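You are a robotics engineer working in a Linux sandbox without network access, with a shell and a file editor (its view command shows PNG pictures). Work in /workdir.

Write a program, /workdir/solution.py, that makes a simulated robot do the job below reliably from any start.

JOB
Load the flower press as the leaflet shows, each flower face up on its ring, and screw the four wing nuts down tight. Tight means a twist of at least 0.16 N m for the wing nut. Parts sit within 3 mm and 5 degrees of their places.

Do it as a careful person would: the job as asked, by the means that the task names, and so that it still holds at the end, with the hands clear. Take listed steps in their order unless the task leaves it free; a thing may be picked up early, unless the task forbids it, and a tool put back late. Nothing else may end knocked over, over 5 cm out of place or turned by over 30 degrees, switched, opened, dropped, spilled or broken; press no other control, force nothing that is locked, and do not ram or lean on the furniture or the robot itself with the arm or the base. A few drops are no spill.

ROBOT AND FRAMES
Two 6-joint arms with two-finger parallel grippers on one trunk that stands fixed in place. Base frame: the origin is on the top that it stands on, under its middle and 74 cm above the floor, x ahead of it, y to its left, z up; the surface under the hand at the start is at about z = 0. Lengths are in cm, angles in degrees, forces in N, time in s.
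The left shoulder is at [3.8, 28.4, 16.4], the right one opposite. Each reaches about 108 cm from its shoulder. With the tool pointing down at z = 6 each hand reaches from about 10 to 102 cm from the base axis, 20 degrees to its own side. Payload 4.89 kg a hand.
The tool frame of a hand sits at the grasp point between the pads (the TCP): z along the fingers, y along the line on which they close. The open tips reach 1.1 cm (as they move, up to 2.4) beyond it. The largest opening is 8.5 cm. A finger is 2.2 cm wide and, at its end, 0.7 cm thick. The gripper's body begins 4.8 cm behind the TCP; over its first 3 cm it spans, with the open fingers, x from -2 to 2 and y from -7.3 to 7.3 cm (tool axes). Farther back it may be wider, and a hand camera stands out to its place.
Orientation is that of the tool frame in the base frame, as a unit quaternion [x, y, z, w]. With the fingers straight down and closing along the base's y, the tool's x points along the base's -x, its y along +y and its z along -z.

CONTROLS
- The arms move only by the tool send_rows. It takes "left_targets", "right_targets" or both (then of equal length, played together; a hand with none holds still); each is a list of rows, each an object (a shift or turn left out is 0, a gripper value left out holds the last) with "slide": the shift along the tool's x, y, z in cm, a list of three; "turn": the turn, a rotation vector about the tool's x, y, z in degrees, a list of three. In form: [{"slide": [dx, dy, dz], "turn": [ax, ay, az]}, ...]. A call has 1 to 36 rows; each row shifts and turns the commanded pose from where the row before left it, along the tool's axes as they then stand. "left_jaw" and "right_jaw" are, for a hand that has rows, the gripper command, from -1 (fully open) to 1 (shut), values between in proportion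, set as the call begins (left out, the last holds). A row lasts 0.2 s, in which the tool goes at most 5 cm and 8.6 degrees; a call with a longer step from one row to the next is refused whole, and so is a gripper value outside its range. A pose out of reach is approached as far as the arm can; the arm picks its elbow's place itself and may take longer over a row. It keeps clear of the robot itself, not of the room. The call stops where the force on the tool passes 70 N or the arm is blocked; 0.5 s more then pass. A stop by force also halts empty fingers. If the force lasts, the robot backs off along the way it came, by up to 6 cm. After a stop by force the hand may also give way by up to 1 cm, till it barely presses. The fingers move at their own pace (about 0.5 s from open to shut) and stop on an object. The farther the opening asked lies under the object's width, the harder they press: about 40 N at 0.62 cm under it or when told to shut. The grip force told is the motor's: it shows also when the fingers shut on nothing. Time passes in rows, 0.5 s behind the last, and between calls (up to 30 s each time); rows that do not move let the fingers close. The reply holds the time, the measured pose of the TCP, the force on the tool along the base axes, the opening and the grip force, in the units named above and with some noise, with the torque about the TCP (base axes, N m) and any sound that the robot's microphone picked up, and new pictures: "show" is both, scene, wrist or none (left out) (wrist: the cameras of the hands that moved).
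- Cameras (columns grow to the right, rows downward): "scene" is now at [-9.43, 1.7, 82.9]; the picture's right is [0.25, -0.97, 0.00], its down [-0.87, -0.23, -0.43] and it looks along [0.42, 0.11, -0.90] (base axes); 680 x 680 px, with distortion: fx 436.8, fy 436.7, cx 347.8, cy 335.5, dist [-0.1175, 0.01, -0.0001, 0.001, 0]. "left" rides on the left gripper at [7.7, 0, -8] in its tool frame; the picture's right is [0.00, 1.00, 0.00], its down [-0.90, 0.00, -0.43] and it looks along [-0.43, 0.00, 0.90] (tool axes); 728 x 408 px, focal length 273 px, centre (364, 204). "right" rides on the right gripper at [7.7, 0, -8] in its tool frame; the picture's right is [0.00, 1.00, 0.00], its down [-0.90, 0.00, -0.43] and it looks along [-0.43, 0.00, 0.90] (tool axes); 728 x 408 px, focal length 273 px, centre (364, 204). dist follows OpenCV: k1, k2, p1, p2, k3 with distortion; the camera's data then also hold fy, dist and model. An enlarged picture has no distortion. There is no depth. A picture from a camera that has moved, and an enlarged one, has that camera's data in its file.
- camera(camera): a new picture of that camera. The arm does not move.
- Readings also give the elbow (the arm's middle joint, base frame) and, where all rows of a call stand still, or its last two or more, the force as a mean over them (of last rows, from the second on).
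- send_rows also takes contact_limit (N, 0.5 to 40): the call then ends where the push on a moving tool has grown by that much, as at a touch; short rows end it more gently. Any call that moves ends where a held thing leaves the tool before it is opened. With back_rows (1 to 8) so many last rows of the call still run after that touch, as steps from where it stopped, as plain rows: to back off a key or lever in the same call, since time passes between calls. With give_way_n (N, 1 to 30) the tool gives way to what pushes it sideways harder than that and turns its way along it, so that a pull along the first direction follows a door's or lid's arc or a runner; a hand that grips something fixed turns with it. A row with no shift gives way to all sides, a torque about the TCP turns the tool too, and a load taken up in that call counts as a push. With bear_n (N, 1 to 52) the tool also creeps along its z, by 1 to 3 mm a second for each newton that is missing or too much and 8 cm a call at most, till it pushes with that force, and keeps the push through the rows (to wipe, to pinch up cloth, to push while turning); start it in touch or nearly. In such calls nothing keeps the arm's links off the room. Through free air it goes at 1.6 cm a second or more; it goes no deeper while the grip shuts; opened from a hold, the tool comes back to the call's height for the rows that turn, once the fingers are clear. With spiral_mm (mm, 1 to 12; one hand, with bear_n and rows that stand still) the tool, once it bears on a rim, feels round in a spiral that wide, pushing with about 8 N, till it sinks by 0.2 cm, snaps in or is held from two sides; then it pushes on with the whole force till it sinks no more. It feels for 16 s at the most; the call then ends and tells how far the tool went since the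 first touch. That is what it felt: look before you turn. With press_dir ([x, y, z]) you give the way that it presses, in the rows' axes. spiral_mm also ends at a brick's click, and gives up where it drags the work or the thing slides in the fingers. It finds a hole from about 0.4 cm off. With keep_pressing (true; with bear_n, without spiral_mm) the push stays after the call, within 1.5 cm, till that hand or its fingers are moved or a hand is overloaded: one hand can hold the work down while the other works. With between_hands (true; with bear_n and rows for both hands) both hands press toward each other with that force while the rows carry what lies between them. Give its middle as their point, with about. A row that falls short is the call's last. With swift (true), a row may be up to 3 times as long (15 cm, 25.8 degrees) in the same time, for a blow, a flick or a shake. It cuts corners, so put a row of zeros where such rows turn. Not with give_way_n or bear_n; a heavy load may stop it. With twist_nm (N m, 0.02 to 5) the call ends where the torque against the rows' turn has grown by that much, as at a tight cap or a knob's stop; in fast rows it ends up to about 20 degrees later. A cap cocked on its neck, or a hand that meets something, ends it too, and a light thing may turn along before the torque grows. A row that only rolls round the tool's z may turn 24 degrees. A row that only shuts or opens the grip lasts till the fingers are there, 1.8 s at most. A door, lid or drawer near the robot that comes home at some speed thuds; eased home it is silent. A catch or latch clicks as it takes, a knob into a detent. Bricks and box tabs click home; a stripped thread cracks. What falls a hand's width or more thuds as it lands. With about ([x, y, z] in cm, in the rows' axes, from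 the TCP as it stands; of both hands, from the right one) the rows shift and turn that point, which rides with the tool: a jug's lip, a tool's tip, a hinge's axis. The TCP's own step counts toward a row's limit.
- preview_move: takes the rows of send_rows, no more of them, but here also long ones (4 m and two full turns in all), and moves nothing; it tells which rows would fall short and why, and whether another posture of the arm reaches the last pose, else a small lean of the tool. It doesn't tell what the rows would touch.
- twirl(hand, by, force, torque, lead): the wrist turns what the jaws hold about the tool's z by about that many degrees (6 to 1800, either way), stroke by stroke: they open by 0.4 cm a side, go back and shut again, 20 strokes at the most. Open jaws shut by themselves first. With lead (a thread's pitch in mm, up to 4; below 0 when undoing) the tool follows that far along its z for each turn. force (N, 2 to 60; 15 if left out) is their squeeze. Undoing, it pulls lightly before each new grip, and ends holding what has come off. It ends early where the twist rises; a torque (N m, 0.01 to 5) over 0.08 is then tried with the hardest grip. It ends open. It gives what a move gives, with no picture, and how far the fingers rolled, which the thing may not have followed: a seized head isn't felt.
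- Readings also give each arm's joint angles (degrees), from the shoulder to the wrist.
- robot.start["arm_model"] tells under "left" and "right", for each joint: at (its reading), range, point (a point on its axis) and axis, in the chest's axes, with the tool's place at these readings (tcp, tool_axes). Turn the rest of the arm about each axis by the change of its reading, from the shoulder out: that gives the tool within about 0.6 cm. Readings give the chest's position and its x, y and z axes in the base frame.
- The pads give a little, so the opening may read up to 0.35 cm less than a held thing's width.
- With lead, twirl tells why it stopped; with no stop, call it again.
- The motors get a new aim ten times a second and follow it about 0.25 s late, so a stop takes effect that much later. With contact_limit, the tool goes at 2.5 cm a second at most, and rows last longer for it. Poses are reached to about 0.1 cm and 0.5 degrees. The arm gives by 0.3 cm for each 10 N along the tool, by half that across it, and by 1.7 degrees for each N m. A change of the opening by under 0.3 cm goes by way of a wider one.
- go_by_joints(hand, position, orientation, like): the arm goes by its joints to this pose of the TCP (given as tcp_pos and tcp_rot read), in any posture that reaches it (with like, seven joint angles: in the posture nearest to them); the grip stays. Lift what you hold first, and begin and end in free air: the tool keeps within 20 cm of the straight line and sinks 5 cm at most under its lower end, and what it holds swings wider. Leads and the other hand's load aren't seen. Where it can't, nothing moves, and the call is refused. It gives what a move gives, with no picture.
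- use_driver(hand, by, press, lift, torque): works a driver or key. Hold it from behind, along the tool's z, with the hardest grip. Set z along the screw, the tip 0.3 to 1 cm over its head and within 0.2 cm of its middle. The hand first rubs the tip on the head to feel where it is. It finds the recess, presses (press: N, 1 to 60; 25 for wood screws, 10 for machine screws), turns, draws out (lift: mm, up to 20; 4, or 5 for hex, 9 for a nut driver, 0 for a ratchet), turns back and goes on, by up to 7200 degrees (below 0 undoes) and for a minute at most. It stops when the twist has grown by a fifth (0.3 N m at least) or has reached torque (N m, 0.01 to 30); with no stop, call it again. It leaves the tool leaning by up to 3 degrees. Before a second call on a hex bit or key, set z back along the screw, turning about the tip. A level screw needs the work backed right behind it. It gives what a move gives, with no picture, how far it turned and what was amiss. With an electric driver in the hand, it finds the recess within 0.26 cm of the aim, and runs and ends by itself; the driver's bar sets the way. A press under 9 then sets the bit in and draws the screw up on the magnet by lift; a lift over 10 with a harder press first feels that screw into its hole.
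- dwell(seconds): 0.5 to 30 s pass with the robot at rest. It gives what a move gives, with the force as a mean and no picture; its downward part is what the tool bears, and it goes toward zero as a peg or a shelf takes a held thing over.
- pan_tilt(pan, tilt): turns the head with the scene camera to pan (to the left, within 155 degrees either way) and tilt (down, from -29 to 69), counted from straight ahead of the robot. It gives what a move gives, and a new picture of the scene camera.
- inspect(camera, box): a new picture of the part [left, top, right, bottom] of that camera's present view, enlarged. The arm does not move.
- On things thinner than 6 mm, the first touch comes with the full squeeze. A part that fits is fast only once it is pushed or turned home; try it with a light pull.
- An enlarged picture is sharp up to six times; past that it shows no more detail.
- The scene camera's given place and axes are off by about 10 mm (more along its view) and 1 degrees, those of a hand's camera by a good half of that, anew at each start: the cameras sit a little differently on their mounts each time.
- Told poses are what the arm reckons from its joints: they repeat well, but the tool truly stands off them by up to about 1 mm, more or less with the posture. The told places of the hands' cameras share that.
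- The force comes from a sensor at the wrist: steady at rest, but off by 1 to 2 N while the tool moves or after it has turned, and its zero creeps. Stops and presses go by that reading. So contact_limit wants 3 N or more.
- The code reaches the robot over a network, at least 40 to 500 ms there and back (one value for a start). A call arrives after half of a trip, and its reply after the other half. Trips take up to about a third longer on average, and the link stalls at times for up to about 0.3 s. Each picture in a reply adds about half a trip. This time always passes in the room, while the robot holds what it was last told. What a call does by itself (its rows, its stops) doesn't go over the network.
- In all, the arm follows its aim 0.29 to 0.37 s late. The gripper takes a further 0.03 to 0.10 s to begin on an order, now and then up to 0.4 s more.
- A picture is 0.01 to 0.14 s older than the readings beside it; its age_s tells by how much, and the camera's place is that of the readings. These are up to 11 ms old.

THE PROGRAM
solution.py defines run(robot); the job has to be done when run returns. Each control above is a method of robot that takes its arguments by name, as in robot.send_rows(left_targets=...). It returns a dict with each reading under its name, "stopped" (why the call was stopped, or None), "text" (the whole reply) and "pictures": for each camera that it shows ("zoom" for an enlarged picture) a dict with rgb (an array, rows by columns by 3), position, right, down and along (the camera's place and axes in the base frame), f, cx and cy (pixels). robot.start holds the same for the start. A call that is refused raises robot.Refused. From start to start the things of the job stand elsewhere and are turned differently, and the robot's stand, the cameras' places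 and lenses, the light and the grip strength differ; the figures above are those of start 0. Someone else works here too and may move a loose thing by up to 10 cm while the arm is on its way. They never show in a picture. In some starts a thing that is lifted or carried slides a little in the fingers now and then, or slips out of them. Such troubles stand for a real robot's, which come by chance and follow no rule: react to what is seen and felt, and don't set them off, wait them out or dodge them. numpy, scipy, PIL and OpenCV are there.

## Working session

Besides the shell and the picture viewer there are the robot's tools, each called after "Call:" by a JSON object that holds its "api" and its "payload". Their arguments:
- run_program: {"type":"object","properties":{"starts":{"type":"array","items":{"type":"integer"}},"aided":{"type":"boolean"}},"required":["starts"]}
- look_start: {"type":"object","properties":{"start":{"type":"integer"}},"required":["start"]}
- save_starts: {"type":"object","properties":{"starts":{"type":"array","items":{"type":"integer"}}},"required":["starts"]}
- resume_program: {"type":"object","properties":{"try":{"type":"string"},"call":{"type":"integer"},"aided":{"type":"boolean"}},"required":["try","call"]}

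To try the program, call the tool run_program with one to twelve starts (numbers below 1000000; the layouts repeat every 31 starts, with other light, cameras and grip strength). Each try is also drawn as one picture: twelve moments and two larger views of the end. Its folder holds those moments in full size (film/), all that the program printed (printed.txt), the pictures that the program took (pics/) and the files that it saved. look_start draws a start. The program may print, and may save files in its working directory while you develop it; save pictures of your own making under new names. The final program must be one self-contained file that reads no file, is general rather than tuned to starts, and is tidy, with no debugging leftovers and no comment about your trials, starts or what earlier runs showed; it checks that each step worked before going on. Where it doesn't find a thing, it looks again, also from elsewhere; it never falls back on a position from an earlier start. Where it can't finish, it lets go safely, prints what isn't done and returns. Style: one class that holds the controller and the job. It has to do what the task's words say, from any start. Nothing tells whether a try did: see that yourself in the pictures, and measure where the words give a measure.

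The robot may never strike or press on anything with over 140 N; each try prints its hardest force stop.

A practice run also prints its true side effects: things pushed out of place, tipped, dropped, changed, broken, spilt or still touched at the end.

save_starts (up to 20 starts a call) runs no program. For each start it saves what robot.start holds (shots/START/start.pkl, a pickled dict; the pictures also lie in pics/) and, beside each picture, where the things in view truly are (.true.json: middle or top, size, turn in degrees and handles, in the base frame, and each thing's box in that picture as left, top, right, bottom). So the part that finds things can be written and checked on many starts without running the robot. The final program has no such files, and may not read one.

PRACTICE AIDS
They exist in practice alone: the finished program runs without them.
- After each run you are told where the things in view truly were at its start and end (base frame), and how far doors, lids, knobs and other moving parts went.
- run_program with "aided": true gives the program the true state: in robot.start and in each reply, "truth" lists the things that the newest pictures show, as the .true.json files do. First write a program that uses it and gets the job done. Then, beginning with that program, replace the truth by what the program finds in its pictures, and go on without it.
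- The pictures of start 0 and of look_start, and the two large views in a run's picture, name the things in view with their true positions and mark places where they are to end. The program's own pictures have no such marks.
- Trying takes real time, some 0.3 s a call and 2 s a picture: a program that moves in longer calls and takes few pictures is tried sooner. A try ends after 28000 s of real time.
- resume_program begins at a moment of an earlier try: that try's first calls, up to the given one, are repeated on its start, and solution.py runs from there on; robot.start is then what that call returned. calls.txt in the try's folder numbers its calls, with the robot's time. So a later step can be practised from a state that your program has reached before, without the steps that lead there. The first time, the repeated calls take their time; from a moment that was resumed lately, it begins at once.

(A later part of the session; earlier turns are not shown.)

Call:
{"api": "run_program", "payload": {"starts": [0,1,2,4,6,11,13,14]}}

```text
start 0: the program ran to its end; ended at 726 s after 619 calls; force stops 1, the hardest at 74 N; side effects: none; picture: runs/047_start0/film.png
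truly, at the start (base frame, cm): blotter pad middle [25.0, 32.4, 2.9], turned -75.0 degrees; blotter pad middle [25.8, 52.3, 2.9], turned -108.0 degrees; blotter pad middle [48.2, 42.5, 2.9], turned -101.0 degrees; daisy head middle [46.7, 19.1, 2.3], turned -91.0 degrees; daisy head middle [46.5, 11.9, 2.3], turned -91.0 degrees; daisy head middle [46.4, 4.7, 2.3], turned -91.0 degrees; daisy head middle [46.2, -2.5, 2.3], turned -91.0 degrees; gerbera head middle [46.1, -10.5, 2.3], turned -91.0 degrees; press top board middle [24.1, -7.6, 4.6], turned -68.0 degrees; washer middle [25.0, -22.2, 1.9], turned -90.0 degrees; washer middle [30.0, -22.2, 1.9], turned -90.0 degrees; washer middle [35.0, -22.2, 1.9], turned -90.0 degrees; washer middle [40.0, -22.2, 1.9], turned -90.0 degrees; wing nut middle [43.5, -34.9, 1.0], turned 174.0 degrees; wing nut middle [53.5, -26.6, 1.0], turned -13.0 degrees; wing nut middle [10.9, -22.8, 1.0], turned 160.0 degrees
truly, at the end (base frame, cm): blotter pad middle [30.5, 13.0, 4.5], turned -90.0 degrees; blotter pad middle [30.5, 13.0, 2.1], turned -180.0 degrees; blotter pad middle [30.4, 13.0, 3.3], turned 0.0 degrees; press top board middle [30.5, 13.0, 7.0], turned -90.0 degrees; washer middle [36.7, 6.8, 6.3], turned -31.0 degrees; washer middle [24.3, 6.8, 6.2], turned -21.0 degrees; washer middle [36.7, 19.2, 6.2], turned -27.0 degrees; washer middle [38.1, 5.9, 6.2], turned -48.0 degrees; wing nut middle [43.5, -34.9, 1.0], turned 174.0 degrees; wing nut middle [53.5, -26.6, 1.0], turned -13.0 degrees; wing nut middle [10.9, -22.8, 1.0], turned 160.0 degrees; wing nut middle [38.0, -36.2, 1.0], turned -63.0 degrees; rest block middle [25.8, 52.3, 1.3], turned -108.0 degrees; rest block middle [48.2, 42.5, 1.3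], turned -101.0 degrees; rest block middle [25.0, 32.4, 1.3], turned -75.0 degrees; parts board middle [32.5, -25.0, 0.9], turned -90.0 degrees
Trying again: the washer does not go over its bolt
Stopped: no loose washer is to be seen. Not done: the washers, putting on the wing nuts, tightening wing nut 1, tightening wing nut 2, tightening wing nut 3, tightening wing nut 4.

start 1: the program crashed; ended at 678 s after 540 calls; force stops 0; side effects: press nut3 is still touched; picture: runs/047_start1/film.png
truly, at the start (base frame, cm): blotter pad middle [21.0, 21.7, 2.9], turned -108.0 degrees; blotter pad middle [27.1, 46.5, 2.9], turned -72.0 degrees; blotter pad middle [49.8, 29.8, 2.9], turned -77.0 degrees; daisy head middle [45.7, 9.1, 2.3], turned -86.0 degrees; daisy head middle [46.2, 2.0, 2.3], turned -86.0 degrees; daisy head middle [46.6, -5.2, 2.3], turned -86.0 degrees; daisy head middle [47.1, -12.4, 2.3], turned -86.0 degrees; gerbera head middle [47.5, -20.4, 2.3], turned -86.0 degrees; press top board middle [17.8, -13.2, 4.6], turned -108.0 degrees; washer middle [32.1, -34.3, 1.9], turned -100.0 degrees; washer middle [37.0, -35.2, 1.9], turned -100.0 degrees; washer middle [41.9, -36.0, 1.9], turned -100.0 degrees; washer middle [46.8, -36.8, 1.9], turned -100.0 degrees; wing nut middle [34.1, -16.5, 1.0], turned -32.0 degrees; leaflet middle [62.2, -2.2, 13.3], turned -89.0 degrees; peg board middle [46.6, -5.6, 1.0], turned -86.0 degrees
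truly, at the end (base frame, cm): blotter pad middle [30.6, 3.0, 2.1], turned -90.0 degrees; press top board middle [30.6, 3.0, 7.0], turned 180.0 degrees; washer middle [24.3, -3.2, 6.2], turned -25.0 degrees; washer middle [36.7, 9.2, 6.2], turned -31.0 degrees; washer middle [36.7, -3.2, 6.2], turned -38.0 degrees; washer middle [24.3, 9.1, 6.2], turned -20.0 degrees; wing nut middle [11.9, -30.8, 1.0], turned 92.0 degrees; wing nut middle [15.2, -37.8, 1.0], turned 96.0 degrees; wing nut middle [36.7, 9.2, 8.1], turned -30.0 degrees; wing nut middle [25.5, -43.7, 5.1], turned 125.0 degrees; parts board middle [39.0, -38.3, 0.9], turned -100.0 degrees; rest block middle [17.8, -13.2, 1.3], turned -108.0 degrees; rest block middle [27.1, 46.5, 1.3], turned -72.0 degrees; peg board middle [46.6, -5.6, 1.0], turned -86.0 degrees; clay plant pot middle [63.0, 55.0, 7.0], turned -90.0 degrees; rest block middle [49.8, 29.8, 1.3], turned -77.0 degrees
Trying again: a nut is not where it was
Traceback (most recent call last):
  File "solution.py", line 1696, in run
    FlowerPress(robot).work()
    ~~~~~~~~~~~~~~~~~~~~~~~^^
  File "solution.py", line 1683, in work
    steps[0][1]()
    ~~~~~~~~~~~^^
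  File "solution.py", line 1663, in fill
    self.require(any(self.attempt(put_next) for _ in range(4 + TRIES)), "the parts do not stay in their places")
                 ~~~^^^^^^^^^^^^^^^^^^^^^^^^^^^^^^^^^^^^^^^^^^^^^^^^^^
  File "solution.py", line 1663, in <genexpr>
    self.require(any(self.attempt(put_next) for _ in range(4 + TRIES)), "the parts do not stay in their places")
                     ~~~~~~~~~~~~^^^^^^^^^^
  File "solution.py", line 1648, in attempt
    return step(*arguments)
  File "solution.py", line 1660, in put_next
    put(empty[0])
    ~~~^^^^^^^^^^
  File "solution.py", line 1568, in lay_nut
    self.thread_on(self.pick("nut"), corner, 1.0)
                   ~~~~~~~~~^^^^^^^
  File "solution.py", line 1379, in pick
    self.set_aside(plan)
    ~~~~~~~~~~~~~~^^^^^^
  File "solution.py", line 1361, in set_aside
    goal = next((goal for goal in goals if self.way_to(hand, self.shifted(goal, 4 * UP), goal)), None)
  File "solution.py", line 1361, in <genexpr>
    goal = next((goal for goal in goals if self.way_to(hand, self.shifted(goal, 4 * UP), goal)), None)
                                  ^^^^^
  File "solution.py", line 1360, in <genexpr>
    goals = (goals[index] for index in np.argsort(rooms)[::-1] if rooms[index] > -1)
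             ~~~~~^^^^^^^
TypeError: 'generator' object is not subscriptable

start 2: the program ran to its end; ended at 919 s after 758 calls; force stops 0; side effects: none; picture: runs/047_start2/film.png
truly, at the start (base frame, cm): blotter pad middle [23.9, 30.7, 2.9], turned -123.0 degrees; blotter pad middle [30.0, 55.9, 2.9], turned -102.0 degrees; blotter pad middle [49.0, 36.5, 2.9], turned -99.0 degrees; daisy head middle [44.4, 20.2, 2.3], turned -94.0 degrees; daisy head middle [43.9, 13.0, 2.3], turned -94.0 degrees; daisy head middle [43.4, 5.8, 2.3], turned -94.0 degrees; daisy head middle [42.9, -1.3, 2.3], turned -94.0 degrees; gerbera head middle [42.3, -9.3, 2.3], turned -94.0 degrees; press top board middle [23.7, -8.0, 4.6], turned -72.0 degrees; washer middle [20.5, -23.4, 1.9], turned -89.0 degrees; washer middle [25.5, -23.3, 1.9], turned -89.0 degrees; washer middle [30.5, -23.2, 1.9], turned -89.0 degrees; washer middle [35.5, -23.0, 1.9], turned -89.0 degrees; wing nut middle [41.1, -16.8, 1.0], turned -102.0 degrees; wing nut middle [38.2, -37.1, 1.0], turned -32.0 degrees; wing nut middle [30.4, -39.6, 1.0], turned -133.0 degrees
truly, at the end (base frame, cm): blotter pad middle [30.4, 13.0, 3.3], turned 0.0 degrees; blotter pad middle [30.4, 13.0, 2.1], turned -90.0 degrees; blotter pad middle [30.5, 13.2, 4.5], turned -90.0 degrees; daisy head middle [33.3, 15.8, 2.7], turned -19.0 degrees; daisy head middle [33.3, 10.1, 2.7], turned -109.0 degrees; press top board middle [30.5, 13.0, 7.0], turned -90.0 degrees; washer middle [36.7, 6.8, 6.2], turned -33.0 degrees; washer middle [24.3, 6.8, 6.2], turned -21.0 degrees; wing nut middle [36.7, 19.2, 7.3], turned -122.0 degrees; wing nut middle [24.3, 19.2, 8.1], turned -17.0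 degrees; wing nut middle [24.3, 6.8, 8.1], turned -31.0 degrees; wing nut middle [36.7, 6.8, 8.1], turned 149.0 degrees; rest block middle [30.0, 55.9, 1.3], turned -102.0 degrees; rest block middle [49.0, 36.5, 1.3], turned -99.0 degrees; rest block middle [23.9, 30.7, 1.3], turned -123.0 degrees; parts board middle [28.0, -26.0, 0.9], turned -89.0 degrees
Trying again: a nut binds on its thread
Trying again: the right hand has no clear way to [24.  7. 14.]
Trying again: the right hand has no clear way to [24.  7. 14.]
Trying again: the right hand has no clear way to [24.  7. 14.]
Trying again: the right hand has no clear way to [24.  7. 14.]
Stopped: the right hand has no clear way to [24.  7. 14.]. Not done: tightening wing nut 2, tightening wing nut 3, tightening wing nut 4.

start 4: the program crashed; ended at 753 s after 611 calls; force stops 0; side effects: press nut2 is still touched; picture: runs/047_start4/film.png
truly, at the start (base frame, cm): blotter pad middle [20.8, 29.6, 2.9], turned -108.0 degrees; blotter pad middle [24.5, 50.8, 2.9], turned -127.0 degrees; blotter pad middle [48.3, 40.2, 2.9], turned -107.0 degrees; daisy head middle [45.7, 20.2, 2.3], turned -89.0 degrees; daisy head middle [45.9, 13.0, 2.3], turned -89.0 degrees; daisy head middle [46.1, 5.8, 2.3], turned -89.0 degrees; daisy head middle [46.2, -1.4, 2.3], turned -89.0 degrees; gerbera head middle [46.4, -9.4, 2.3], turned -89.0 degrees; press top board middle [31.5, -4.3, 4.6], turned -82.0 degrees; washer middle [24.1, -21.2, 1.9], turned -86.0 degrees; washer middle [29.1, -20.9, 1.9], turned -86.0 degrees; washer middle [34.1, -20.5, 1.9], turned -86.0 degrees; washer middle [39.1, -20.2, 1.9], turned -86.0 degrees; wing nut middle [19.6, -32.8, 1.0], turned 2.0 degrees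; wing nut middle [45.8, -23.7, 1.0], turned -168.0 degrees; wing nut middle [5.2, -9.7, 1.0], turned -164.0 degrees
truly, at the end (base frame, cm): blotter pad middle [30.7, 13.0, 2.1], turned -90.0 degrees; blotter pad middle [30.5, 12.9, 3.3], turned -90.0 degrees; blotter pad middle [30.5, 13.0, 4.5], turned 0.0 degrees; daisy head middle [33.4, 15.9, 2.7], turned -12.0 degrees; daisy head middle [33.5, 10.2, 2.7], turned -102.0 degrees; press top board middle [30.6, 13.0, 7.0], turned -90.0 degrees; washer middle [24.3, 19.2, 6.2], turned -17.0 degrees; washer middle [36.7, 6.8, 6.2], turned -20.0 degrees; washer middle [24.3, 6.8, 6.2], turned -20.0 degrees; washer middle [36.7, 19.2, 6.2], turned -27.0 degrees; wing nut middle [36.7, 6.8, 8.1], turned 40.0 degrees; wing nut middle [24.3, 6.8, 8.1], turned 158.0 degrees; wing nut middle [5.2, -9.7, 5.1], turned -161.0 degrees; wing nut middle [36.7, 19.2, 8.1], turned 154.0 degrees; rest block middle [31.5, -4.3, 1.3], turned -82.0 degrees; parts board middle [31.8, -23.5, 0.9], turned -86.0 degrees
Traceback (most recent call last):
  File "solution.py", line 1696, in run
    FlowerPress(robot).work()
    ~~~~~~~~~~~~~~~~~~~~~~~^^
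  File "solution.py", line 1683, in work
    steps[0][1]()
    ~~~~~~~~~~~^^
  File "solution.py", line 1663, in fill
    self.require(any(self.attempt(put_next) for _ in range(4 + TRIES)), "the parts do not stay in their places")
                 ~~~^^^^^^^^^^^^^^^^^^^^^^^^^^^^^^^^^^^^^^^^^^^^^^^^^^
  File "solution.py", line 1663, in <genexpr>
    self.require(any(self.attempt(put_next) for _ in range(4 + TRIES)), "the parts do not stay in their places")
                     ~~~~~~~~~~~~^^^^^^^^^^
  File "solution.py", line 1648, in attempt
    return step(*arguments)
  File "solution.py", line 1660, in put_next
    put(empty[0])
    ~~~^^^^^^^^^^
  File "solution.py", line 1568, in lay_nut
    self.thread_on(self.pick("nut"), corner, 1.0)
                   ~~~~~~~~~^^^^^^^
  File "solution.py", line 1379, in pick
    self.set_aside(plan)
    ~~~~~~~~~~~~~~^^^^^^
  File "solution.py", line 1361, in set_aside
    goal = next((goal for goal in goals if self.way_to(hand, self.shifted(goal, 4 * UP), goal)), None)
  File "solution.py", line 1361, in <genexpr>
    goal = next((goal for goal in goals if self.way_to(hand, self.shifted(goal, 4 * UP), goal)), None)
                                  ^^^^^
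  File "solution.py", line 1360, in <genexpr>
    goals = (goals[index] for index in np.argsort(rooms)[::-1] if rooms[index] > -1)
             ~~~~~^^^^^^^
TypeError: 'generator' object is not subscriptable

start 6: the program ran to its end; ended at 950 s after 723 calls; force stops 0; side effects: none; picture: runs/047_start6/film.png
truly, at the start (base frame, cm): blotter pad middle [17.1, 21.0, 2.9], turned -98.0 degrees; blotter pad middle [22.1, 45.5, 2.9], turned -96.0 degrees; blotter pad middle [43.6, 34.2, 2.9], turned -63.0 degrees; daisy head middle [46.9, 15.3, 2.3], turned -90.0 degrees; daisy head middle [46.9, 8.1, 2.3], turned -90.0 degrees; daisy head middle [46.9, 0.9, 2.3], turned -90.0 degrees; daisy head middle [46.9, -6.3, 2.3], turned -90.0 degrees; gerbera head middle [46.9, -14.3, 2.3], turned -90.0 degrees; press top board middle [21.7, -15.2, 4.6], turned -86.0 degrees; washer middle [21.1, -31.3, 1.9], turned -89.0 degrees; washer middle [26.1, -31.3, 1.9], turned -89.0 degrees; washer middle [31.1, -31.2, 1.9], turned -89.0 degrees; washer middle [36.1, -31.1, 1.9], turned -89.0 degrees; wing nut middle [47.7, -22.7, 1.0], turned 89.0 degrees; wing nut middle [43.2, -32.1, 1.0], turned 103.0 degrees; wing nut middle [51.6, -42.4, 1.0], turned 68.0 degrees
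truly, at the end (base frame, cm): blotter pad middle [30.7, 3.0, 2.1], turned -90.0 degrees; blotter pad middle [30.4, 3.2, 4.5], turned -90.0 degrees; blotter pad middle [30.5, 3.0, 3.3], turned -90.0 degrees; daisy head middle [27.6, 6.0, 2.7], turned -103.0 degrees; daisy head middle [27.7, 0.1, 2.7], turned 166.0 degrees; press top board middle [30.5, 2.9, 7.0], turned -90.0 degrees; washer middle [24.4, 9.2, 6.2], turned -150.0 degrees; washer middle [36.7, -3.2, 6.2], turned -146.0 degrees; washer middle [24.3, -3.3, 6.2], turned -25.0 degrees; washer middle [36.7, 9.2, 6.2], turned -31.0 degrees; wing nut middle [36.7, 9.2, 7.3], turned 58.0 degrees; wing nut middle [24.3, -3.2, 8.1], turned 155.0 degrees; wing nut middle [36.7, -3.2, 8.1], turned 142.0 degrees; wing nut middle [24.3, 9.2, 8.1], turned 158.0 degrees; peg board middle [46.9, 0.5, 1.0], turned -90.0 degrees; leaflet middle [61.9, -5.0, 13.3], turned -89.0 degrees
Trying again: a nut binds on its thread
Trying again: the right hand has no room at the place for a nut
Trying again: the right hand has no room at the place for a nut
Trying again: the right hand has no room at the place for a nut
Trying again: the right hand has no room at the place for a nut
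Stopped: the right hand has no room at the place for a nut. Not done: tightening wing nut 1, tightening wing nut 2, tightening wing nut 3, tightening wing nut 4.

start 11: the program crashed; ended at 645 s after 531 calls; force stops 0; side effects: press nut1 is still touched; picture: runs/047_start11/film.png
truly, at the start (base frame, cm): blotter pad middle [24.1, -1.5, 2.9], turned -59.0 degrees; blotter pad middle [15.8, 19.8, 2.9], turned -102.0 degrees; blotter pad middle [46.9, 8.6, 2.9], turned -61.0 degrees; daisy head middle [46.2, -7.4, 2.3], turned -89.0 degrees; daisy head middle [46.3, -14.6, 2.3], turned -89.0 degrees; daisy head middle [46.4, -21.8, 2.3], turned -89.0 degrees; daisy head middle [46.5, -29.0, 2.3], turned -89.0 degrees; gerbera head middle [46.5, -37.0, 2.3], turned -89.0 degrees; press top board middle [30.4, -35.5, 4.6], turned -94.0 degrees; washer middle [25.8, -55.8, 1.9], turned -91.0 degrees; washer middle [30.8, -55.9, 1.9], turned -91.0 degrees; washer middle [35.8, -56.0, 1.9], turned -91.0 degrees; washer middle [40.8, -56.1, 1.9], turned -91.0 degrees; wing nut middle [17.0, -29.2, 1.0], turned -36.0 degrees; wing nut middle [20.7, -48.6, 1.0], turned 29.0 degrees; wing nut middle [43.2, -48.6, 1.0], turned -83.0 degrees
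truly, at the end (base frame, cm): blotter pad middle [30.8, -17.0, 4.5], turned -90.0 degrees; blotter pad middle [30.5, -17.0, 3.3], turned 0.0 degrees; blotter pad middle [30.5, -17.0, 2.1], turned -180.0 degrees; daisy head middle [27.6, -19.9, 2.7], turned -76.0 degrees; daisy head middle [33.4, -14.1, 2.7], turned -75.0 degrees; press top board middle [30.5, -17.0, 7.0], turned -90.0 degrees; washer middle [24.4, -10.8, 6.2], turned -32.0 degrees; washer middle [24.3, -23.2, 6.2], turned -44.0 degrees; washer middle [36.6, -10.8, 6.2], turned -44.0 degrees; washer middle [36.7, -23.2, 6.2], turned -58.0 degrees; wing nut middle [17.0, -29.2, 1.0], turned -36.0 degrees; wing nut middle [20.6, -48.7, 5.0], turned 29.0 degrees; wing nut middle [36.7, -10.8, 8.1], turned -44.0 degrees; wing nut middle [24.3, -23.2, 8.1], turned -45.0 degrees; parts board middle [33.3, -58.7, 0.9], turned -91.0 degrees; rest block middle [30.4, -35.5, 1.3], turned -94.0 degrees
Traceback (most recent call last):
  File "solution.py", line 1696, in run
    FlowerPress(robot).work()
    ~~~~~~~~~~~~~~~~~~~~~~~^^
  File "solution.py", line 1683, in work
    steps[0][1]()
    ~~~~~~~~~~~^^
  File "solution.py", line 1663, in fill
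    self.require(any(self.attempt(put_next) for _ in range(4 + TRIES)), "the parts do not stay in their places")
                 ~~~^^^^^^^^^^^^^^^^^^^^^^^^^^^^^^^^^^^^^^^^^^^^^^^^^^
  File "solution.py", line 1663, in <genexpr>
    self.require(any(self.attempt(put_next) for _ in range(4 + TRIES)), "the parts do not stay in their places")
                     ~~~~~~~~~~~~^^^^^^^^^^
  File "solution.py", line 1648, in attempt
    return step(*arguments)
  File "solution.py", line 1660, in put_next
    put(empty[0])
    ~~~^^^^^^^^^^
  File "solution.py", line 1568, in lay_nut
    self.thread_on(self.pick("nut"), corner, 1.0)
                   ~~~~~~~~~^^^^^^^
  File "solution.py", line 1379, in pick
    self.set_aside(plan)
    ~~~~~~~~~~~~~~^^^^^^
  File "solution.py", line 1361, in set_aside
    goal = next((goal for goal in goals if self.way_to(hand, self.shifted(goal, 4 * UP), goal)), None)
  File "solution.py", line 1361, in <genexpr>
    goal = next((goal for goal in goals if self.way_to(hand, self.shifted(goal, 4 * UP), goal)), None)
                                  ^^^^^
  File "solution.py", line 1360, in <genexpr>
    goals = (goals[index] for index in np.argsort(rooms)[::-1] if rooms[index] > -1)
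             ~~~~~^^^^^^^
TypeError: 'generator' object is not subscriptable

start 13: the program crashed; ended at 826 s after 566 calls; force stops 0; side effects: press nut1 is still touched; picture: runs/047_start13/film.png
truly, at the start (base frame, cm): blotter pad middle [16.0, 20.0, 2.9], turned -78.0 degrees; blotter pad middle [38.1, 50.7, 2.9], turned -90.0 degrees; blotter pad middle [50.6, 33.1, 2.9], turned -83.0 degrees; daisy head middle [43.7, 19.3, 2.3], turned -83.0 degrees; daisy head middle [44.7, 12.2, 2.3], turned -83.0 degrees; daisy head middle [45.6, 5.0, 2.3], turned -83.0 degrees; daisy head middle [46.5, -2.1, 2.3], turned -83.0 degrees; gerbera head middle [47.5, -10.0, 2.3], turned -83.0 degrees; press top board middle [29.9, -11.7, 4.6], turned -87.0 degrees; washer middle [19.9, -30.2, 1.9], turned -102.0 degrees; washer middle [24.7, -31.3, 1.9], turned -102.0 degrees; washer middle [29.6, -32.3, 1.9], turned -102.0 degrees; washer middle [34.5, -33.4, 1.9], turned -102.0 degrees; wing nut middle [50.1, -27.2, 1.0], turned 49.0 degrees; wing nut middle [8.9, -5.5, 1.0], turned -88.0 degrees; wing nut middle [37.7, -23.7, 1.0], turned -166.0 degrees
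truly, at the end (base frame, cm): blotter pad middle [30.4, 8.0, 2.1], turned 0.0 degrees; blotter pad middle [30.5, 8.0, 3.3], turned -90.0 degrees; blotter pad middle [30.5, 8.0, 4.5], turned 90.0 degrees; daisy head middle [33.3, 10.9, 2.7], turned 171.0 degrees; daisy head middle [33.3, 5.1, 2.7], turned -99.0 degrees; press top board middle [30.5, 8.0, 7.0], turned -90.0 degrees; washer middle [24.3, 14.3, 6.2], turned -147.0 degrees; washer middle [36.7, 1.8, 6.2], turned -143.0 degrees; washer middle [24.3, 1.8, 6.2], turned -23.0 degrees; washer middle [36.7, 14.2, 6.2], turned -29.0 degrees; wing nut middle [24.3, 1.8, 8.1], turned 158.0 degrees; wing nut middle [8.8, -5.6, 5.0], turned -88.0 degrees; wing nut middle [36.7, 14.2, 8.1], turned -132.0 degrees; wing nut middle [62.6, -26.0, 1.0], turned 29.0 degrees; rest block middle [29.9, -11.7, 1.3], turned -87.0 degrees; rest block middle [16.0, 20.0, 1.3], turned -78.0 degrees
Trying again: a nut is not where it was
Traceback (most recent call last):
  File "solution.py", line 1696, in run
    FlowerPress(robot).work()
    ~~~~~~~~~~~~~~~~~~~~~~~^^
  File "solution.py", line 1683, in work
    steps[0][1]()
    ~~~~~~~~~~~^^
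  File "solution.py", line 1663, in fill
    self.require(any(self.attempt(put_next) for _ in range(4 + TRIES)), "the parts do not stay in their places")
                 ~~~^^^^^^^^^^^^^^^^^^^^^^^^^^^^^^^^^^^^^^^^^^^^^^^^^^
  File "solution.py", line 1663, in <genexpr>
    self.require(any(self.attempt(put_next) for _ in range(4 + TRIES)), "the parts do not stay in their places")
                     ~~~~~~~~~~~~^^^^^^^^^^
  File "solution.py", line 1648, in attempt
    return step(*arguments)
  File "solution.py", line 1660, in put_next
    put(empty[0])
    ~~~^^^^^^^^^^
  File "solution.py", line 1568, in lay_nut
    self.thread_on(self.pick("nut"), corner, 1.0)
                   ~~~~~~~~~^^^^^^^
  File "solution.py", line 1379, in pick
    self.set_aside(plan)
    ~~~~~~~~~~~~~~^^^^^^
  File "solution.py", line 1361, in set_aside
    goal = next((goal for goal in goals if self.way_to(hand, self.shifted(goal, 4 * UP), goal)), None)
  File "solution.py", line 1361, in <genexpr>
    goal = next((goal for goal in goals if self.way_to(hand, self.shifted(goal, 4 * UP), goal)), None)
                                  ^^^^^
  File "solution.py", line 1360, in <genexpr>
    goals = (goals[index] for index in np.argsort(rooms)[::-1] if rooms[index] > -1)
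             ~~~~~^^^^^^^
TypeError: 'generator' object is not subscriptable

start 14: the program ran to its end; ended at 939 s after 714 calls; force stops 0; side effects: none; picture: runs/047_start14/film.png
truly, at the start (base frame, cm): blotter pad middle [18.5, 26.2, 2.9], turned -77.0 degrees; blotter pad middle [21.2, 50.7, 2.9], turned -81.0 degrees; blotter pad middle [52.2, 37.6, 2.9], turned -74.0 degrees; daisy head middle [46.0, 23.8, 2.3], turned -90.0 degrees; daisy head middle [46.0, 16.6, 2.3], turned -90.0 degrees; daisy head middle [46.0, 9.4, 2.3], turned -90.0 degrees; daisy head middle [46.0, 2.2, 2.3], turned -90.0 degrees; gerbera head middle [46.0, -5.8, 2.3], turned -90.0 degrees; press top board middle [31.9, -6.4, 4.6], turned -79.0 degrees; washer middle [24.5, -20.5, 1.9], turned -93.0 degrees; washer middle [29.5, -20.8, 1.9], turned -93.0 degrees; washer middle [34.5, -21.1, 1.9], turned -93.0 degrees; washer middle [39.5, -21.4, 1.9], turned -93.0 degrees; wing nut middle [45.3, -19.4, 1.0], turned 121.0 degrees; wing nut middle [55.0, -30.7, 1.0], turned 154.0 degrees; wing nut middle [47.4, -26.6, 1.0], turned 78.0 degrees
truly, at the end (base frame, cm): blotter pad middle [30.5, 13.0, 2.1], turned -90.0 degrees; blotter pad middle [30.6, 13.1, 4.5], turned -90.0 degrees; blotter pad middle [30.5, 13.0, 3.3], turned -90.0 degrees; daisy head middle [27.6, 10.0, 2.7], turned 166.0 degrees; daisy head middle [33.3, 15.9, 2.7], turned -13.0 degrees; press top board middle [30.5, 12.9, 7.0], turned -90.0 degrees; washer middle [36.7, 6.7, 6.2], turned -32.0 degrees; washer middle [36.8, 19.2, 6.2], turned -26.0 degrees; wing nut middle [36.7, 19.2, 8.1], turned 147.0 degrees; wing nut middle [24.3, 6.8, 8.1], turned 160.0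 degrees; wing nut middle [24.3, 19.2, 8.1], turned 163.0 degrees; wing nut middle [36.7, 6.8, 8.1], turned 148.0 degrees; rest block middle [21.3, 50.8, 1.3], turned -81.0 degrees; rest block middle [52.2, 37.6, 1.3], turned -74.0 degrees; parts board middle [31.8, -23.7, 0.9], turned -93.0 degrees
Trying again: the nut did not come along
Trying again: a nut is not where it was
Trying again: a nut binds on its thread
Trying again: the right hand has no clear way to [37. 19. 14.]
Trying again: the right hand has no clear way to [37. 19. 14.]
Trying again: the right hand has no clear way to [37. 19. 14.]
Trying again: the right hand has no clear way to [37. 19. 14.]
Stopped: the right hand has no clear way to [37. 19. 14.]. Not done: tightening wing nut 1, tightening wing nut 2, tightening wing nut 3, tightening wing nut 4.
```

```bash
cd /workdir; for n in 2 6 14; do echo == $n; sed 's/np.float64//g' runs/047_start$n/log.txt | sed -n '/checkpoint s9/,$p' | cut -c1-220 | head -44; done
```

```text
== 2
[706s #598] checkpoint s9
[708s #602] sight nut 0.92 [36.72 19.21  7.9 ] 51.992
[710s #605] sight nut 1.015 [36.74 19.25  7.9 ] 56.154
[710s #605] locate nut [36.72 19.21  7.97] miss 0.001
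[720s #610] stroke 0.673 3.84 35.1 0.0 [-4.9, -4.2, 4.1] 
[728s #614] stroke 0.611 3.84 34.5 0.01 [-7.5, -6.1, 4.3] 
[735s #618] stroke 0.548 3.84 34.7 0.02 [-8.0, -5.5, 5.2] 
[743s #622] stroke 0.486 3.84 35.2 0.0 [-4.4, -4.5, 4.2] 
[750s #626] stroke 0.423 3.84 35.3 0.0 [-7.1, -6.2, 4.0] 
[758s #630] stroke 0.361 3.84 34.7 0.01 [-4.3, -4.7, 4.9] 
[766s #634] stroke 0.298 3.84 34.6 0.0 [-8.2, -5.6, 4.4] 
[773s #638] stroke 0.236 3.84 34.5 0.0 [-4.4, -4.3, 4.8] 
[780s #642] stroke 0.173 3.84 34.9 0.01 [-7.4, -6.1, 3.9] 
[793s #646] stroke 0.111 3.8 35.0 -0.02 [-4.2, -3.5, 1.6] 
[807s #650] stroke 0.048 3.84 34.4 -0.03 [-4.2, -3.6, 1.4] 
[819s #654] stroke -0.014 3.84 35.2 -0.26 [-4.8, -3.5, 3.8] stopped in row 29 (right hand): the torque grew by
[830s #664] tight [0.2  0.22 0.25 0.28] 0.01 -0.03
[831s #665] checkpoint s10
[835s #669] sight nut 0.955 [24.31  6.8   7.9 ] 158.85
[837s #672] sight nut 1.051 [24.35  6.83  7.9 ] 159.329
[837s #672] locate nut [24.31  6.8   7.99] miss 0.024
[853s #681] stroke 0.69 3.84 34.6 0.02 [-4.1, 2.7, 0.6] 
[857s #683] SETBACK a nut binds on its thread
[866s #694] sight nut 0.944 [24.32  6.81  7.9 ] 148.485
[867s #697] sight nut 0.996 [24.38  6.87  7.9 ] 147.824
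[867s #697] locate nut [24.32  6.81  8.05] miss 0.033
[867s #697] SETBACK the right hand has no clear way to [24.  7. 14.]
[876s #708] sight nut 0.954 [24.33  6.8   7.9 ] 148.049
[878s #711] sight nut 1.035 [24.38  6.87  7.9 ] 147.91
[878s #711] locate nut [24.33  6.8   8.06] miss 0.02
[878s #711] SETBACK the right hand has no clear way to [24.  7. 14.]
[887s #722] sight nut 0.871 [24.34  6.8   7.9 ] 148.125
[889s #725] sight nut 1.011 [24.35  6.86  7.9 ] 148.06
[889s #725] locate nut [24.34  6.8   8.01] miss 0.014
[889s #725] SETBACK the right hand has no clear way to [24.  7. 14.]
[898s #736] sight nut 0.901 [24.34  6.84  7.9 ] 148.877
[900s #739] sight nut 1.026 [24.34  6.85  7.9 ] 147.508
[900s #739] locate nut [24.34  6.84  7.92] miss 0.001
[900s #739] SETBACK the right hand has no clear way to [24.  7. 14.]
[908s #750] sight nut 0.908 [24.33  6.82  7.9 ] 149.164
[910s #753] sight nut 1.043 [24.34  6.86  7.9 ] 148.457
[910s #753] locate nut [24.32  6.82  7.98] miss 0.004
== 6
[745s #597] checkpoint s9
[748s #601] sight nut 0.954 [36.67  9.19  7.9 ] -136.077
[750s #604] sight nut 1.014 [36.68  9.23  7.9 ] -135.188
[750s #604] locate nut [36.67  9.19  7.97] miss 0.014
[764s #613] stroke 0.672 3.84 19.7 -0.15 [0.8, 6.2, -0.7] 
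[772s #617] stroke 0.61 3.84 19.4 -0.18 [0.0, 5.9, -1.1] 
[781s #621] stroke 0.547 3.84 19.8 -0.18 [1.0, 6.7, -0.3] 
[789s #625] stroke 0.485 3.84 19.3 -0.18 [1.5, 5.9, 1.8] 
[798s #629] stroke 0.422 3.84 19.2 -0.17 [1.2, 6.0, 2.1] 
[806s #633] stroke 0.36 3.84 19.7 -0.17 [0.0, 6.2, -0.4] 
[814s #637] stroke 0.297 3.84 19.8 -0.17 [2.2, 6.5, -0.3] 
[823s #641] stroke 0.235 3.84 20.0 -0.17 [0.5, 5.8, -0.5] 
[831s #645] stroke 0.172 3.84 19.2 -0.18 [0.7, 5.8, 2.5] 
[844s #649] stroke 0.11 3.84 19.7 -0.18 [0.1, 6.3, -0.7] 
[856s #653] stroke 0.047 3.84 19.1 -0.18 [1.7, 5.8, -1.0] 
[869s #657] stroke -0.016 3.81 18.9 -0.11 [2.8, 5.3, -1.0] 
[877s #661] stroke -0.078 3.16 0.1 -0.01 [0.1, 0.6, 0.3] stopped in row 8 (right hand): the held thing left
[923s #703] tight [-0.01 -0.02 -0.03 -0.03 -0.03 -0.03 -0.04 -0.04 -0.05 -0.04 -0.04 -0.04 -0.04 -0.05 -0.05 -0.04 -0.05 -0.06 -0.05 -0.07] 0.01 -0.05
[926s #705] SETBACK a nut binds on its thread
[930s #708] SETBACK the right hand has no room at the place for a nut
[934s #711] SETBACK the right hand has no room at the place for a nut
[938s #714] SETBACK the right hand has no room at the place for a nut
[943s #717] SETBACK the right hand has no room at the place for a nut
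== 14
[843s #625] checkpoint s9
[846s #629] sight nut 0.895 [36.69 19.21  7.9 ] 153.033
[848s #632] sight nut 1.086 [36.67 19.22  7.9 ] 150.893
[848s #632] locate nut [36.69 19.21  7.91] miss 0.028
[861s #637] stroke 0.607 3.8 32.0 0.04 [-6.4, 5.7, 0.0] 
[865s #639] SETBACK a nut binds on its thread
[875s #650] sight nut 0.929 [36.7 19.2  7.9] 146.901
[878s #653] sight nut 1.065 [36.68 19.2   7.9 ] 144.957
[878s #653] locate nut [36.7  19.2   7.89] miss 0.017
[878s #653] SETBACK the right hand has no clear way to [37. 19. 14.]
[888s #664] sight nut 0.987 [36.68 19.2   7.9 ] 145.528
[890s #667] sight nut 1.061 [36.67 19.22  7.9 ] 143.869
[890s #667] locate nut [36.68 19.2   7.91] miss 0.018
[890s #667] SETBACK the right hand has no clear way to [37. 19. 14.]
[901s #678] sight nut 0.951 [36.69 19.2   7.9 ] 146.792
[903s #681] sight nut 1.083 [36.69 19.21  7.9 ] 143.815
[903s #681] locate nut [36.69 19.2   7.92] miss 0.003
[903s #681] SETBACK the right hand has no clear way to [37. 19. 14.]
[914s #692] sight nut 0.955 [36.69 19.17  7.9 ] 146.922
[916s #695] sight nut 1.076 [36.7  19.23  7.9 ] 145.521
[916s #695] locate nut [36.69 19.17  8.01] miss 0.015
[916s #695] SETBACK the right hand has no clear way to [37. 19. 14.]
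[926s #706] sight nut 0.913 [36.71 19.18  7.9 ] 146.477
[929s #709] sight nut 1.094 [36.68 19.23  7.9 ] 142.705
[929s #709] locate nut [36.7  19.18  7.96] miss 0.046
```

```bash
cd /workdir; sed -n '/^#676 /,/^#684 /p' runs/047_start2/text.txt | cut -c1-330; echo; sed -n '/^#633 /,/^#640 /p' runs/047_start14/text.txt | cut -c1-330; echo;  sed -n '/^#608 /,/^#617 /p;/^#655 /,/^#662 /p' runs/047_start6/text.txt | cut -c1-330
```

```text
#676 send_rows {'right_targets': 1} r=[24.29, 6.73, 10.24] j=[54.8, 12.2, 0.0, 114.6, 126.9, 90.5, 165.8] w=4.81 F=[0.1, -0.2, 0.0] right joints allow a turn about the tool's z of: [10.0, -340.0]
#677 send_rows {'right_targets': 1} r=[24.35, 6.86, 10.22] j=[54.8, 12.4, 0.0, 114.4, 126.8, 90.5, 165.9] w=4.81 F=[-0.2, -0.2, -0.2] right joints allow a turn about the tool's z of: [10.0, -340.0]
#678 send_rows {'right_targets': 1} r=[24.26, 6.84, 10.24] j=[54.9, 12.3, 0.0, 114.5, 126.9, 90.5, 165.9] w=4.81 F=[-0.2, 0.0, 0.0] right joints allow a turn about the tool's z of: [10.0, -340.0]
#679 send_rows {'right_targets': 1} r=[24.28, 6.74, 10.22] j=[54.8, 12.2, 0.0, 114.6, 126.9, 90.5, 165.8] w=4.81 F=[-0.3, 0.1, 0.1] right joints allow a turn about the tool's z of: [10.0, -340.0]
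#680 send_rows {'right_targets': 1, 'right_jaw': 0.2588235294117647} r=[24.27, 6.75, 10.23] j=[54.7, 12.2, 0.0, 114.6, 126.8, 90.4, 165.8] w=3.84 F=[-0.3, 0.3, 0.4] left_mean force: [-1.4, 0.87, -0.19] | right_mean force: [-0.37, 0.33, 0.41] | right joints allow a turn about the tool's z of: [10.0, -340.0]
#681 send_rows {'right_targets': 8, 'twist_nm': 0.22} r=[24.27, 6.75, 10.23] j=[54.7, 12.2, 0.0, 114.6, 126.7, 90.2, 175.6] w=3.84 F=[-4.1, 2.7, 0.6] right hand out of reach, approached as far as the arm can: row 1 (row 1: joint 6 at its end (1 is at the shoulder); short by 0.1 cm and 13.0 degrees) | right joints allow a turn ab
#682 send_rows {'right_targets': 1, 'right_jaw': -0.12941176470588234} r=[24.26, 6.75, 10.22] j=[54.7, 12.2, 0.0, 114.6, 126.7, 90.3, 175.7] w=4.81 F=[-0.5, 0.1, -0.2] left_mean force: [-1.42, 1.09, -0.12] | right_mean force: [-0.54, 0.14, -0.02] | right joints allow a turn about the tool's z of: [0.0, -350.0]
#683 send_rows {'right_targets': 8} r=[24.41, 6.71, 10.19] j=[54.4, 12.2, 0.0, 114.7, 126.8, 90.0, -4.9] w=4.81 F=[4.0, 4.0, -4.6] right joints allow a turn about the tool's z of: [180.0, -170.0]
#684 send_rows {'right_targets': 1, 'right_jaw': -0.31999999999999984} r=[24.4, 6.71, 10.19] j=[54.4, 12.2, 0.0, 114.6, 126.8, 90.0, -4.8] w=5.59 F=[4.1, 4.1, -4.9] left_mean force: [-1.39, 0.92, -0.51] | right_mean force: [3.97, 4.17, -4.71] | right joints allow a turn about the tool's z of: [180.0, -170.0]

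#633 preview_move {'right_targets': 33} r=None j=None w=None F=None every row is in reach
#634 send_rows {'right_targets': 31, 'right_jaw': -0.12941176470588234} r=[36.69, 19.17, 13.75] j=[52.1, 29.7, 0.0, 83.3, 112.9, 90.0, 168.9] w=4.81 F=[-0.1, 3.2, 5.6] right joints allow a turn about the tool's z of: [0.0, -340.0]
#635 send_rows {'right_targets': 8, 'contact_limit': 5} r=[36.71, 19.18, 10.15] j=[52.1, 31.8, 0.0, 85.7, 117.4, 90.0, 168.9] w=4.81 F=[-0.1, -0.2, -0.2] right joints allow a turn about the tool's z of: [0.0, -340.0]
#636 send_rows {'right_targets': 1, 'right_jaw': 0.2588235294117647} r=[36.69, 19.19, 10.17] j=[52.2, 31.7, 0.0, 86.0, 117.9, 90.2, 169.0] w=3.8 F=[-0.5, 0.1, -0.2] left_mean force: [-0.73, 1.94, -1.25] | right_mean force: [-0.41, 0.1, 0.08] | right joints allow a turn about the tool's z of: [0.0, -340.0]
#637 send_rows {'right_targets': 8, 'twist_nm': 0.22} r=[36.71, 19.18, 10.16] j=[51.9, 31.6, 0.0, 86.1, 118.0, 89.6, 175.4] w=3.8 F=[-6.4, 5.7, 0.0] right hand out of reach, approached as far as the arm can: row 1 (row 1: joint 6 at its end (1 is at the shoulder); short by 0.2 cm and 16.0 degrees) | right joints allow a turn abo
#638 send_rows {'right_targets': 1, 'right_jaw': -0.12941176470588234} r=[36.7, 19.18, 10.15] j=[51.9, 31.6, 0.0, 86.1, 118.0, 89.6, 175.5] w=4.81 F=[0.5, -0.1, 0.1] left_mean force: [-1.12, 1.76, -1.29] | right_mean force: [0.15, 0.46, -0.15] | right joints allow a turn about the tool's z of: [0.0, -350.0]
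#639 send_rows {'right_targets': 8} r=[36.88, 19.03, 10.17] j=[51.8, 31.5, 0.0, 86.4, 118.4, 89.7, -4.5] w=4.81 F=[0.6, -2.5, -5.5] right joints allow a turn about the tool's z of: [180.0, -170.0]
#640 send_rows {'right_targets': 1, 'right_jaw': -0.31999999999999984} r=[36.88, 19.03, 10.17] j=[51.8, 31.5, 0.0, 86.4, 118.4, 89.7, -4.5] w=5.6 F=[0.8, -2.7, -5.2] left_mean force: [-0.85, 1.69, -1.78] | right_mean force: [0.4, -2.63, -5.2] | right joints allow a turn about the tool's z of: [180.0, -170.0]

#608 send_rows {'right_targets': 1} r=[36.68, 9.22, 10.15] j=[46.1, 21.4, 0.0, 102.1, 123.4, 90.0, -87.9] w=4.79 F=[0.3, -0.1, 0.4] right joints allow a turn about the tool's z of: [260.0, -80.0]
#609 send_rows {'right_targets': 1} r=[36.67, 9.23, 10.27] j=[46.1, 21.3, 0.0, 102.0, 123.3, 90.0, -87.9] w=4.79 F=[0.1, 0.1, 0.2] right joints allow a turn about the tool's z of: [260.0, -80.0]
#610 send_rows {'right_targets': 1} r=[36.67, 9.23, 10.27] j=[46.1, 21.3, 0.0, 102.0, 123.3, 90.0, -87.9] w=4.79 F=[0.3, -0.2, 0.5] right joints allow a turn about the tool's z of: [260.0, -80.0]
#611 send_rows {'right_targets': 1} r=[36.7, 9.14, 10.17] j=[46.0, 21.3, 0.0, 102.2, 123.5, 90.0, -88.0] w=4.79 F=[-0.1, 0.1, 0.4] right joints allow a turn about the tool's z of: [260.0, -80.0]
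#612 send_rows {'right_targets': 1, 'right_jaw': 0.2588235294117647} r=[36.73, 9.16, 10.19] j=[46.0, 21.2, 0.0, 102.3, 123.8, 90.0, -88.0] w=3.84 F=[3.6, 2.1, -0.1] left_mean force: [0.71, -0.64, -0.43] | right_mean force: [1.33, 1.41, 0.15] | right joints allow a turn about the tool's z of: [260.0, -80.0]
#613 send_rows {'right_targets': 8, 'twist_nm': 0.22} r=[36.65, 9.25, 10.13] j=[46.1, 21.3, 0.0, 102.2, 123.6, 89.8, 92.1] w=3.84 F=[0.8, 6.2, -0.7] right joints allow a turn about the tool's z of: [80.0, -260.0]
#614 send_rows {'right_targets': 1, 'right_jaw': -0.12941176470588234} r=[36.65, 9.26, 10.12] j=[46.1, 21.4, 0.0, 102.2, 123.6, 89.8, 92.4] w=4.79 F=[1.2, 1.8, -0.4] left_mean force: [0.72, -0.69, -0.45] | right_mean force: [1.05, 1.92, -0.34] | right joints allow a turn about the tool's z of: [80.0, -260.0]
#615 send_rows {'right_targets': 8} r=[36.69, 9.13, 10.09] j=[46.0, 21.3, 0.0, 102.3, 123.7, 89.8, -87.9] w=4.83 F=[0.4, 0.1, 0.1] right joints allow a turn about the tool's z of: [260.0, -80.0]
#616 send_rows {'right_targets': 1, 'right_jaw': 0.2588235294117647} r=[36.73, 9.16, 10.11] j=[46.0, 21.3, 0.0, 102.4, 123.8, 89.8, -87.9] w=3.84 F=[3.9, 0.6, 0.6] left_mean force: [0.75, -0.66, -0.26] | right_mean force: [2.59, 0.49, 0.56] | right joints allow a turn about the tool's z of: [260.0, -80.0]
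#617 send_rows {'right_targets': 8, 'twist_nm': 0.22} r=[36.68, 9.21, 10.06] j=[46.0, 21.4, 0.0, 102.3, 123.8, 89.8, 92.1] w=3.84 F=[0.0, 5.9, -1.1] right joints allow a turn about the tool's z of: [80.0, -260.0]
#655 send_rows {'right_targets': 8} r=[36.69, 9.14, 9.6] j=[46.0, 21.7, 0.0, 102.5, 124.0, 89.8, -87.7] w=4.79 F=[0.6, 0.3, 0.1] right joints allow a turn about the tool's z of: [260.0, -80.0]
#656 send_rows {'right_targets': 1, 'right_jaw': 0.2588235294117647} r=[36.73, 9.19, 9.64] j=[46.0, 21.7, 0.0, 102.5, 124.2, 89.8, -87.7] w=3.84 F=[3.3, 1.2, -0.3] left_mean force: [0.75, -0.91, -0.12] | right_mean force: [2.8, 1.52, -0.13] | right joints allow a turn about the tool's z of: [260.0, -80.0]
#657 send_rows {'right_targets': 30, 'twist_nm': 0.17} r=[36.66, 9.24, 9.57] j=[46.1, 21.7, 0.0, 102.7, 124.6, 89.9, 92.2] w=3.81 F=[2.8, 5.3, -1.0] right joints allow a turn about the tool's z of: [80.0, -260.0]
#658 send_rows {'right_targets': 1, 'right_jaw': -0.12941176470588234} r=[36.66, 9.13, 9.59] j=[46.0, 21.6, 0.0, 102.8, 124.6, 89.9, 92.2] w=4.79 F=[0.4, 3.0, -0.6] left_mean force: [0.36, -0.84, 0.26] | right_mean force: [1.13, 3.16, -1.12] | right joints allow a turn about the tool's z of: [80.0, -260.0]
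#659 send_rows {'right_targets': 8} r=[36.66, 9.15, 9.48] j=[46.0, 21.8, 0.0, 102.6, 124.4, 89.8, -87.8] w=4.79 F=[0.4, 0.8, 0.5] right joints allow a turn about the tool's z of: [260.0, -80.0]
#660 send_rows {'right_targets': 1, 'right_jaw': 0.2588235294117647} r=[36.7, 9.2, 9.53] j=[46.0, 21.7, 0.0, 102.7, 124.6, 89.8, -87.7] w=3.81 F=[3.5, 1.4, 2.4] left_mean force: [0.07, -1.09, -0.1] | right_mean force: [2.73, 1.78, 1.72] | right joints allow a turn about the tool's z of: [260.0, -80.0]
#661 send_rows {'right_targets': 30, 'twist_nm': 0.17} r=[36.66, 9.18, 9.44] j=[46.0, 21.8, 0.0, 102.7, 124.6, 89.8, -54.1] w=3.16 F=[0.1, 0.6, 0.3] right joints allow a turn about the tool's z of: [230.0, -120.0] | stopped in row 8 (right hand): the held thing left the tool; the commanded pose is now the measured one
#662 send_rows {'right_targets': 1} r=[36.67, 9.18, 9.44] j=[46.0, 21.8, 0.0, 102.7, 124.6, 89.8, -53.2] w=3.16 F=[-0.4, 0.5, 0.1] right joints allow a turn about the tool's z of: [220.0, -120.0]
```

```bash
cd /workdir; sed -n '/^#704 /,/^#711 /p' runs/047_start6/text.txt | cut -c1-260; for n in 0 1 2 4 6 11 13 14; do echo $n $(grep " down " runs/047_start$n/log.txt | awk '{print $NF}' | head -1); done; sed 's/np.float64//g' runs/047_start0/log.txt | sed -n '/checkpoint s7/,$p' | cut -c1-160 | sed -n '20,70p' | grep -v "sight\|locate"
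```

```text
#704 send_rows {'right_targets': 1, 'right_jaw': -0.12941176470588234} r=[36.68, 9.18, 9.42] j=[46.0, 21.8, 0.0, 102.8, 124.8, 89.8, -15.1] w=4.83 F=[-0.2, 1.3, -0.3] left_mean force: [0.36, -0.47, -0.88] | right_mean force: [-0.11, 1.46, -0.11] | right joints
#705 send_rows {'right_targets': 8} r=[36.56, 9.29, 9.39] j=[46.3, 21.9, 0.0, 102.6, 124.5, 90.3, -175.5] w=4.9 F=[0.3, 0.5, 0.3] right hand out of reach, approached as far as the arm can: row 8 (row 8: joint 6 at its end (1 is at the shoulder); short by 0.2 c
#706 send_rows {'right_targets': 1, 'right_jaw': -0.3411764705882354} r=[36.56, 9.3, 9.39] j=[46.3, 21.9, 0.0, 102.6, 124.5, 90.3, -175.5] w=5.75 F=[0.1, 0.4, 0.0] left_mean force: [0.1, -0.58, -0.87] | right_mean force: [-0.04, 0.5, 0.04] | right joints allow
#707 send_rows {'right_targets': 4} r=[36.52, 9.3, 13.46] j=[46.4, 19.0, 0.0, 99.9, 118.9, 90.3, -175.4] w=5.75 F=[0.0, 0.1, -0.8] right joints allow a turn about the tool's z of: [350.0, 0.0]
#708 send_rows {'right_targets': 2} r=[36.53, 9.32, 16.0] j=[46.4, 17.5, 0.0, 97.8, 115.3, 90.3, -175.4] w=5.75 F=[-0.3, 0.3, -0.4] right joints allow a turn about the tool's z of: [350.0, 0.0]
#709 send_rows {'right_targets': 1, 'right_jaw': -0.5411764705882351} r=[36.53, 9.32, 16.0] j=[46.4, 17.5, 0.0, 97.8, 115.3, 90.3, -175.4] w=6.56 F=[-0.2, 0.1, -0.3] left_mean force: [0.28, -0.25, -0.73] | right_mean force: [-0.29, 0.07, -0.39] | right joints 
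#710 send_rows {'right_targets': 4} r=[36.48, 9.3, 20.03] j=[46.4, 15.3, 0.0, 94.3, 109.7, 90.3, -175.4] w=6.56 F=[-0.6, -0.3, -0.8] right joints allow a turn about the tool's z of: [350.0, 0.0]
#711 send_rows {'right_targets': 1} r=[36.48, 9.29, 20.01] j=[46.4, 15.3, 0.0, 94.3, 109.7, 90.3, -175.4] w=6.56 F=[-0.5, -0.4, -0.7] left_mean force: [0.17, -0.54, -0.99] | right_mean force: [-0.51, -0.18, -0.74] | right joints allow a turn about the tool's z
0 39.8
1 37.6
2 36.0
4 27.9
6 19.7
11 41.3
13 43.6
14 40.8
[453s #401] in hand washer 0.736 [0.01 0.01 0.   0.   0.   0.  ]
[458s #405] threaded washer 0.02
[459s #406] SETBACK the washer does not go over its bolt
[459s #407] in hand washer 0.667 [ 0.    0.02  0.   -0.    0.   -0.  ]
[471s #421] bolts [(0.71), (0.72), (0.59), (0.69)]
[471s #422] pick washer right [ 34.98 -22.37   2.  ] washer 0.004 0 2.878 0
[484s #433] gripped right [35.15, -22.42, 3.71] F [-0.1, -0.1, -0.1] T [0.03, -0.01, 0.0] w 2.39 19.0 
[485s #435] in hand washer 0.889 [ 0.08 -0.1   0.   -0.   -0.   -0.  ]
[489s #439] tip 0.868 [-0.08  0.05  0.  ]
[491s #441] in hand washer 0.847 [-0.07  0.06  0.    0.   -0.   -0.  ]
[496s #444] threaded washer 0.954
[500s #450] bolts [(0.01), (0.72), (0.59), (0.7)]
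[500s #451] pick washer right [ 29.97 -22.36   2.  ] washer 0.004 0 1.493 0
[512s #461] gripped right [30.09, -22.3, 3.7] F [-0.3, 0.4, -0.3] T [-0.05, -0.05, 0.0] w 2.39 18.8 
[513s #463] in hand washer 0.986 [ 0.05 -0.04  0.    0.    0.   -0.  ]
[516s #467] tip 0.915 [-0.03  0.    0.  ]
[518s #469] in hand washer 0.875 [-0.06  0.05  0.    0.    0.   -0.  ]
[526s #475] threaded washer 0.981
[530s #481] bolts [(0.01), (0.01), (0.59), (0.71)]
[530s #482] pick washer right [ 24.96 -22.36   2.  ] washer 0.004 0 -0.901 0
[542s #492] gripped right [25.06, -22.32, 3.72] F [-0.3, 0.2, 0.2] T [-0.03, -0.03, -0.02] w 2.39 19.0 
[544s #494] in hand washer 0.958 [-0.01 -0.02  0.    0.    0.   -0.  ]
[547s #498] tip 0.92 [-0.06  0.03  0.  ]
[549s #500] in hand washer 0.972 [-0.06  0.03  0.    0.   -0.    0.  ]
[556s #506] threaded washer 0.281
[557s #508] in hand washer 0.931 [-0.2  -0.02  0.   -0.   -0.   -0.  ]
[561s #512] threaded washer -0.04
[562s #514] in hand washer 0.931 [ 0.05 -0.01 -0.   -0.   -0.   -0.  ]
[566s #518] threaded washer -0.02
[567s #520] in hand washer 0.944 [ 0.01 -0.    0.   -0.   -0.   -0.  ]
[574s #526] threaded washer 0.97
[579s #532] bolts [(0.01), (0.01), (0.0), (0.69)]
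```

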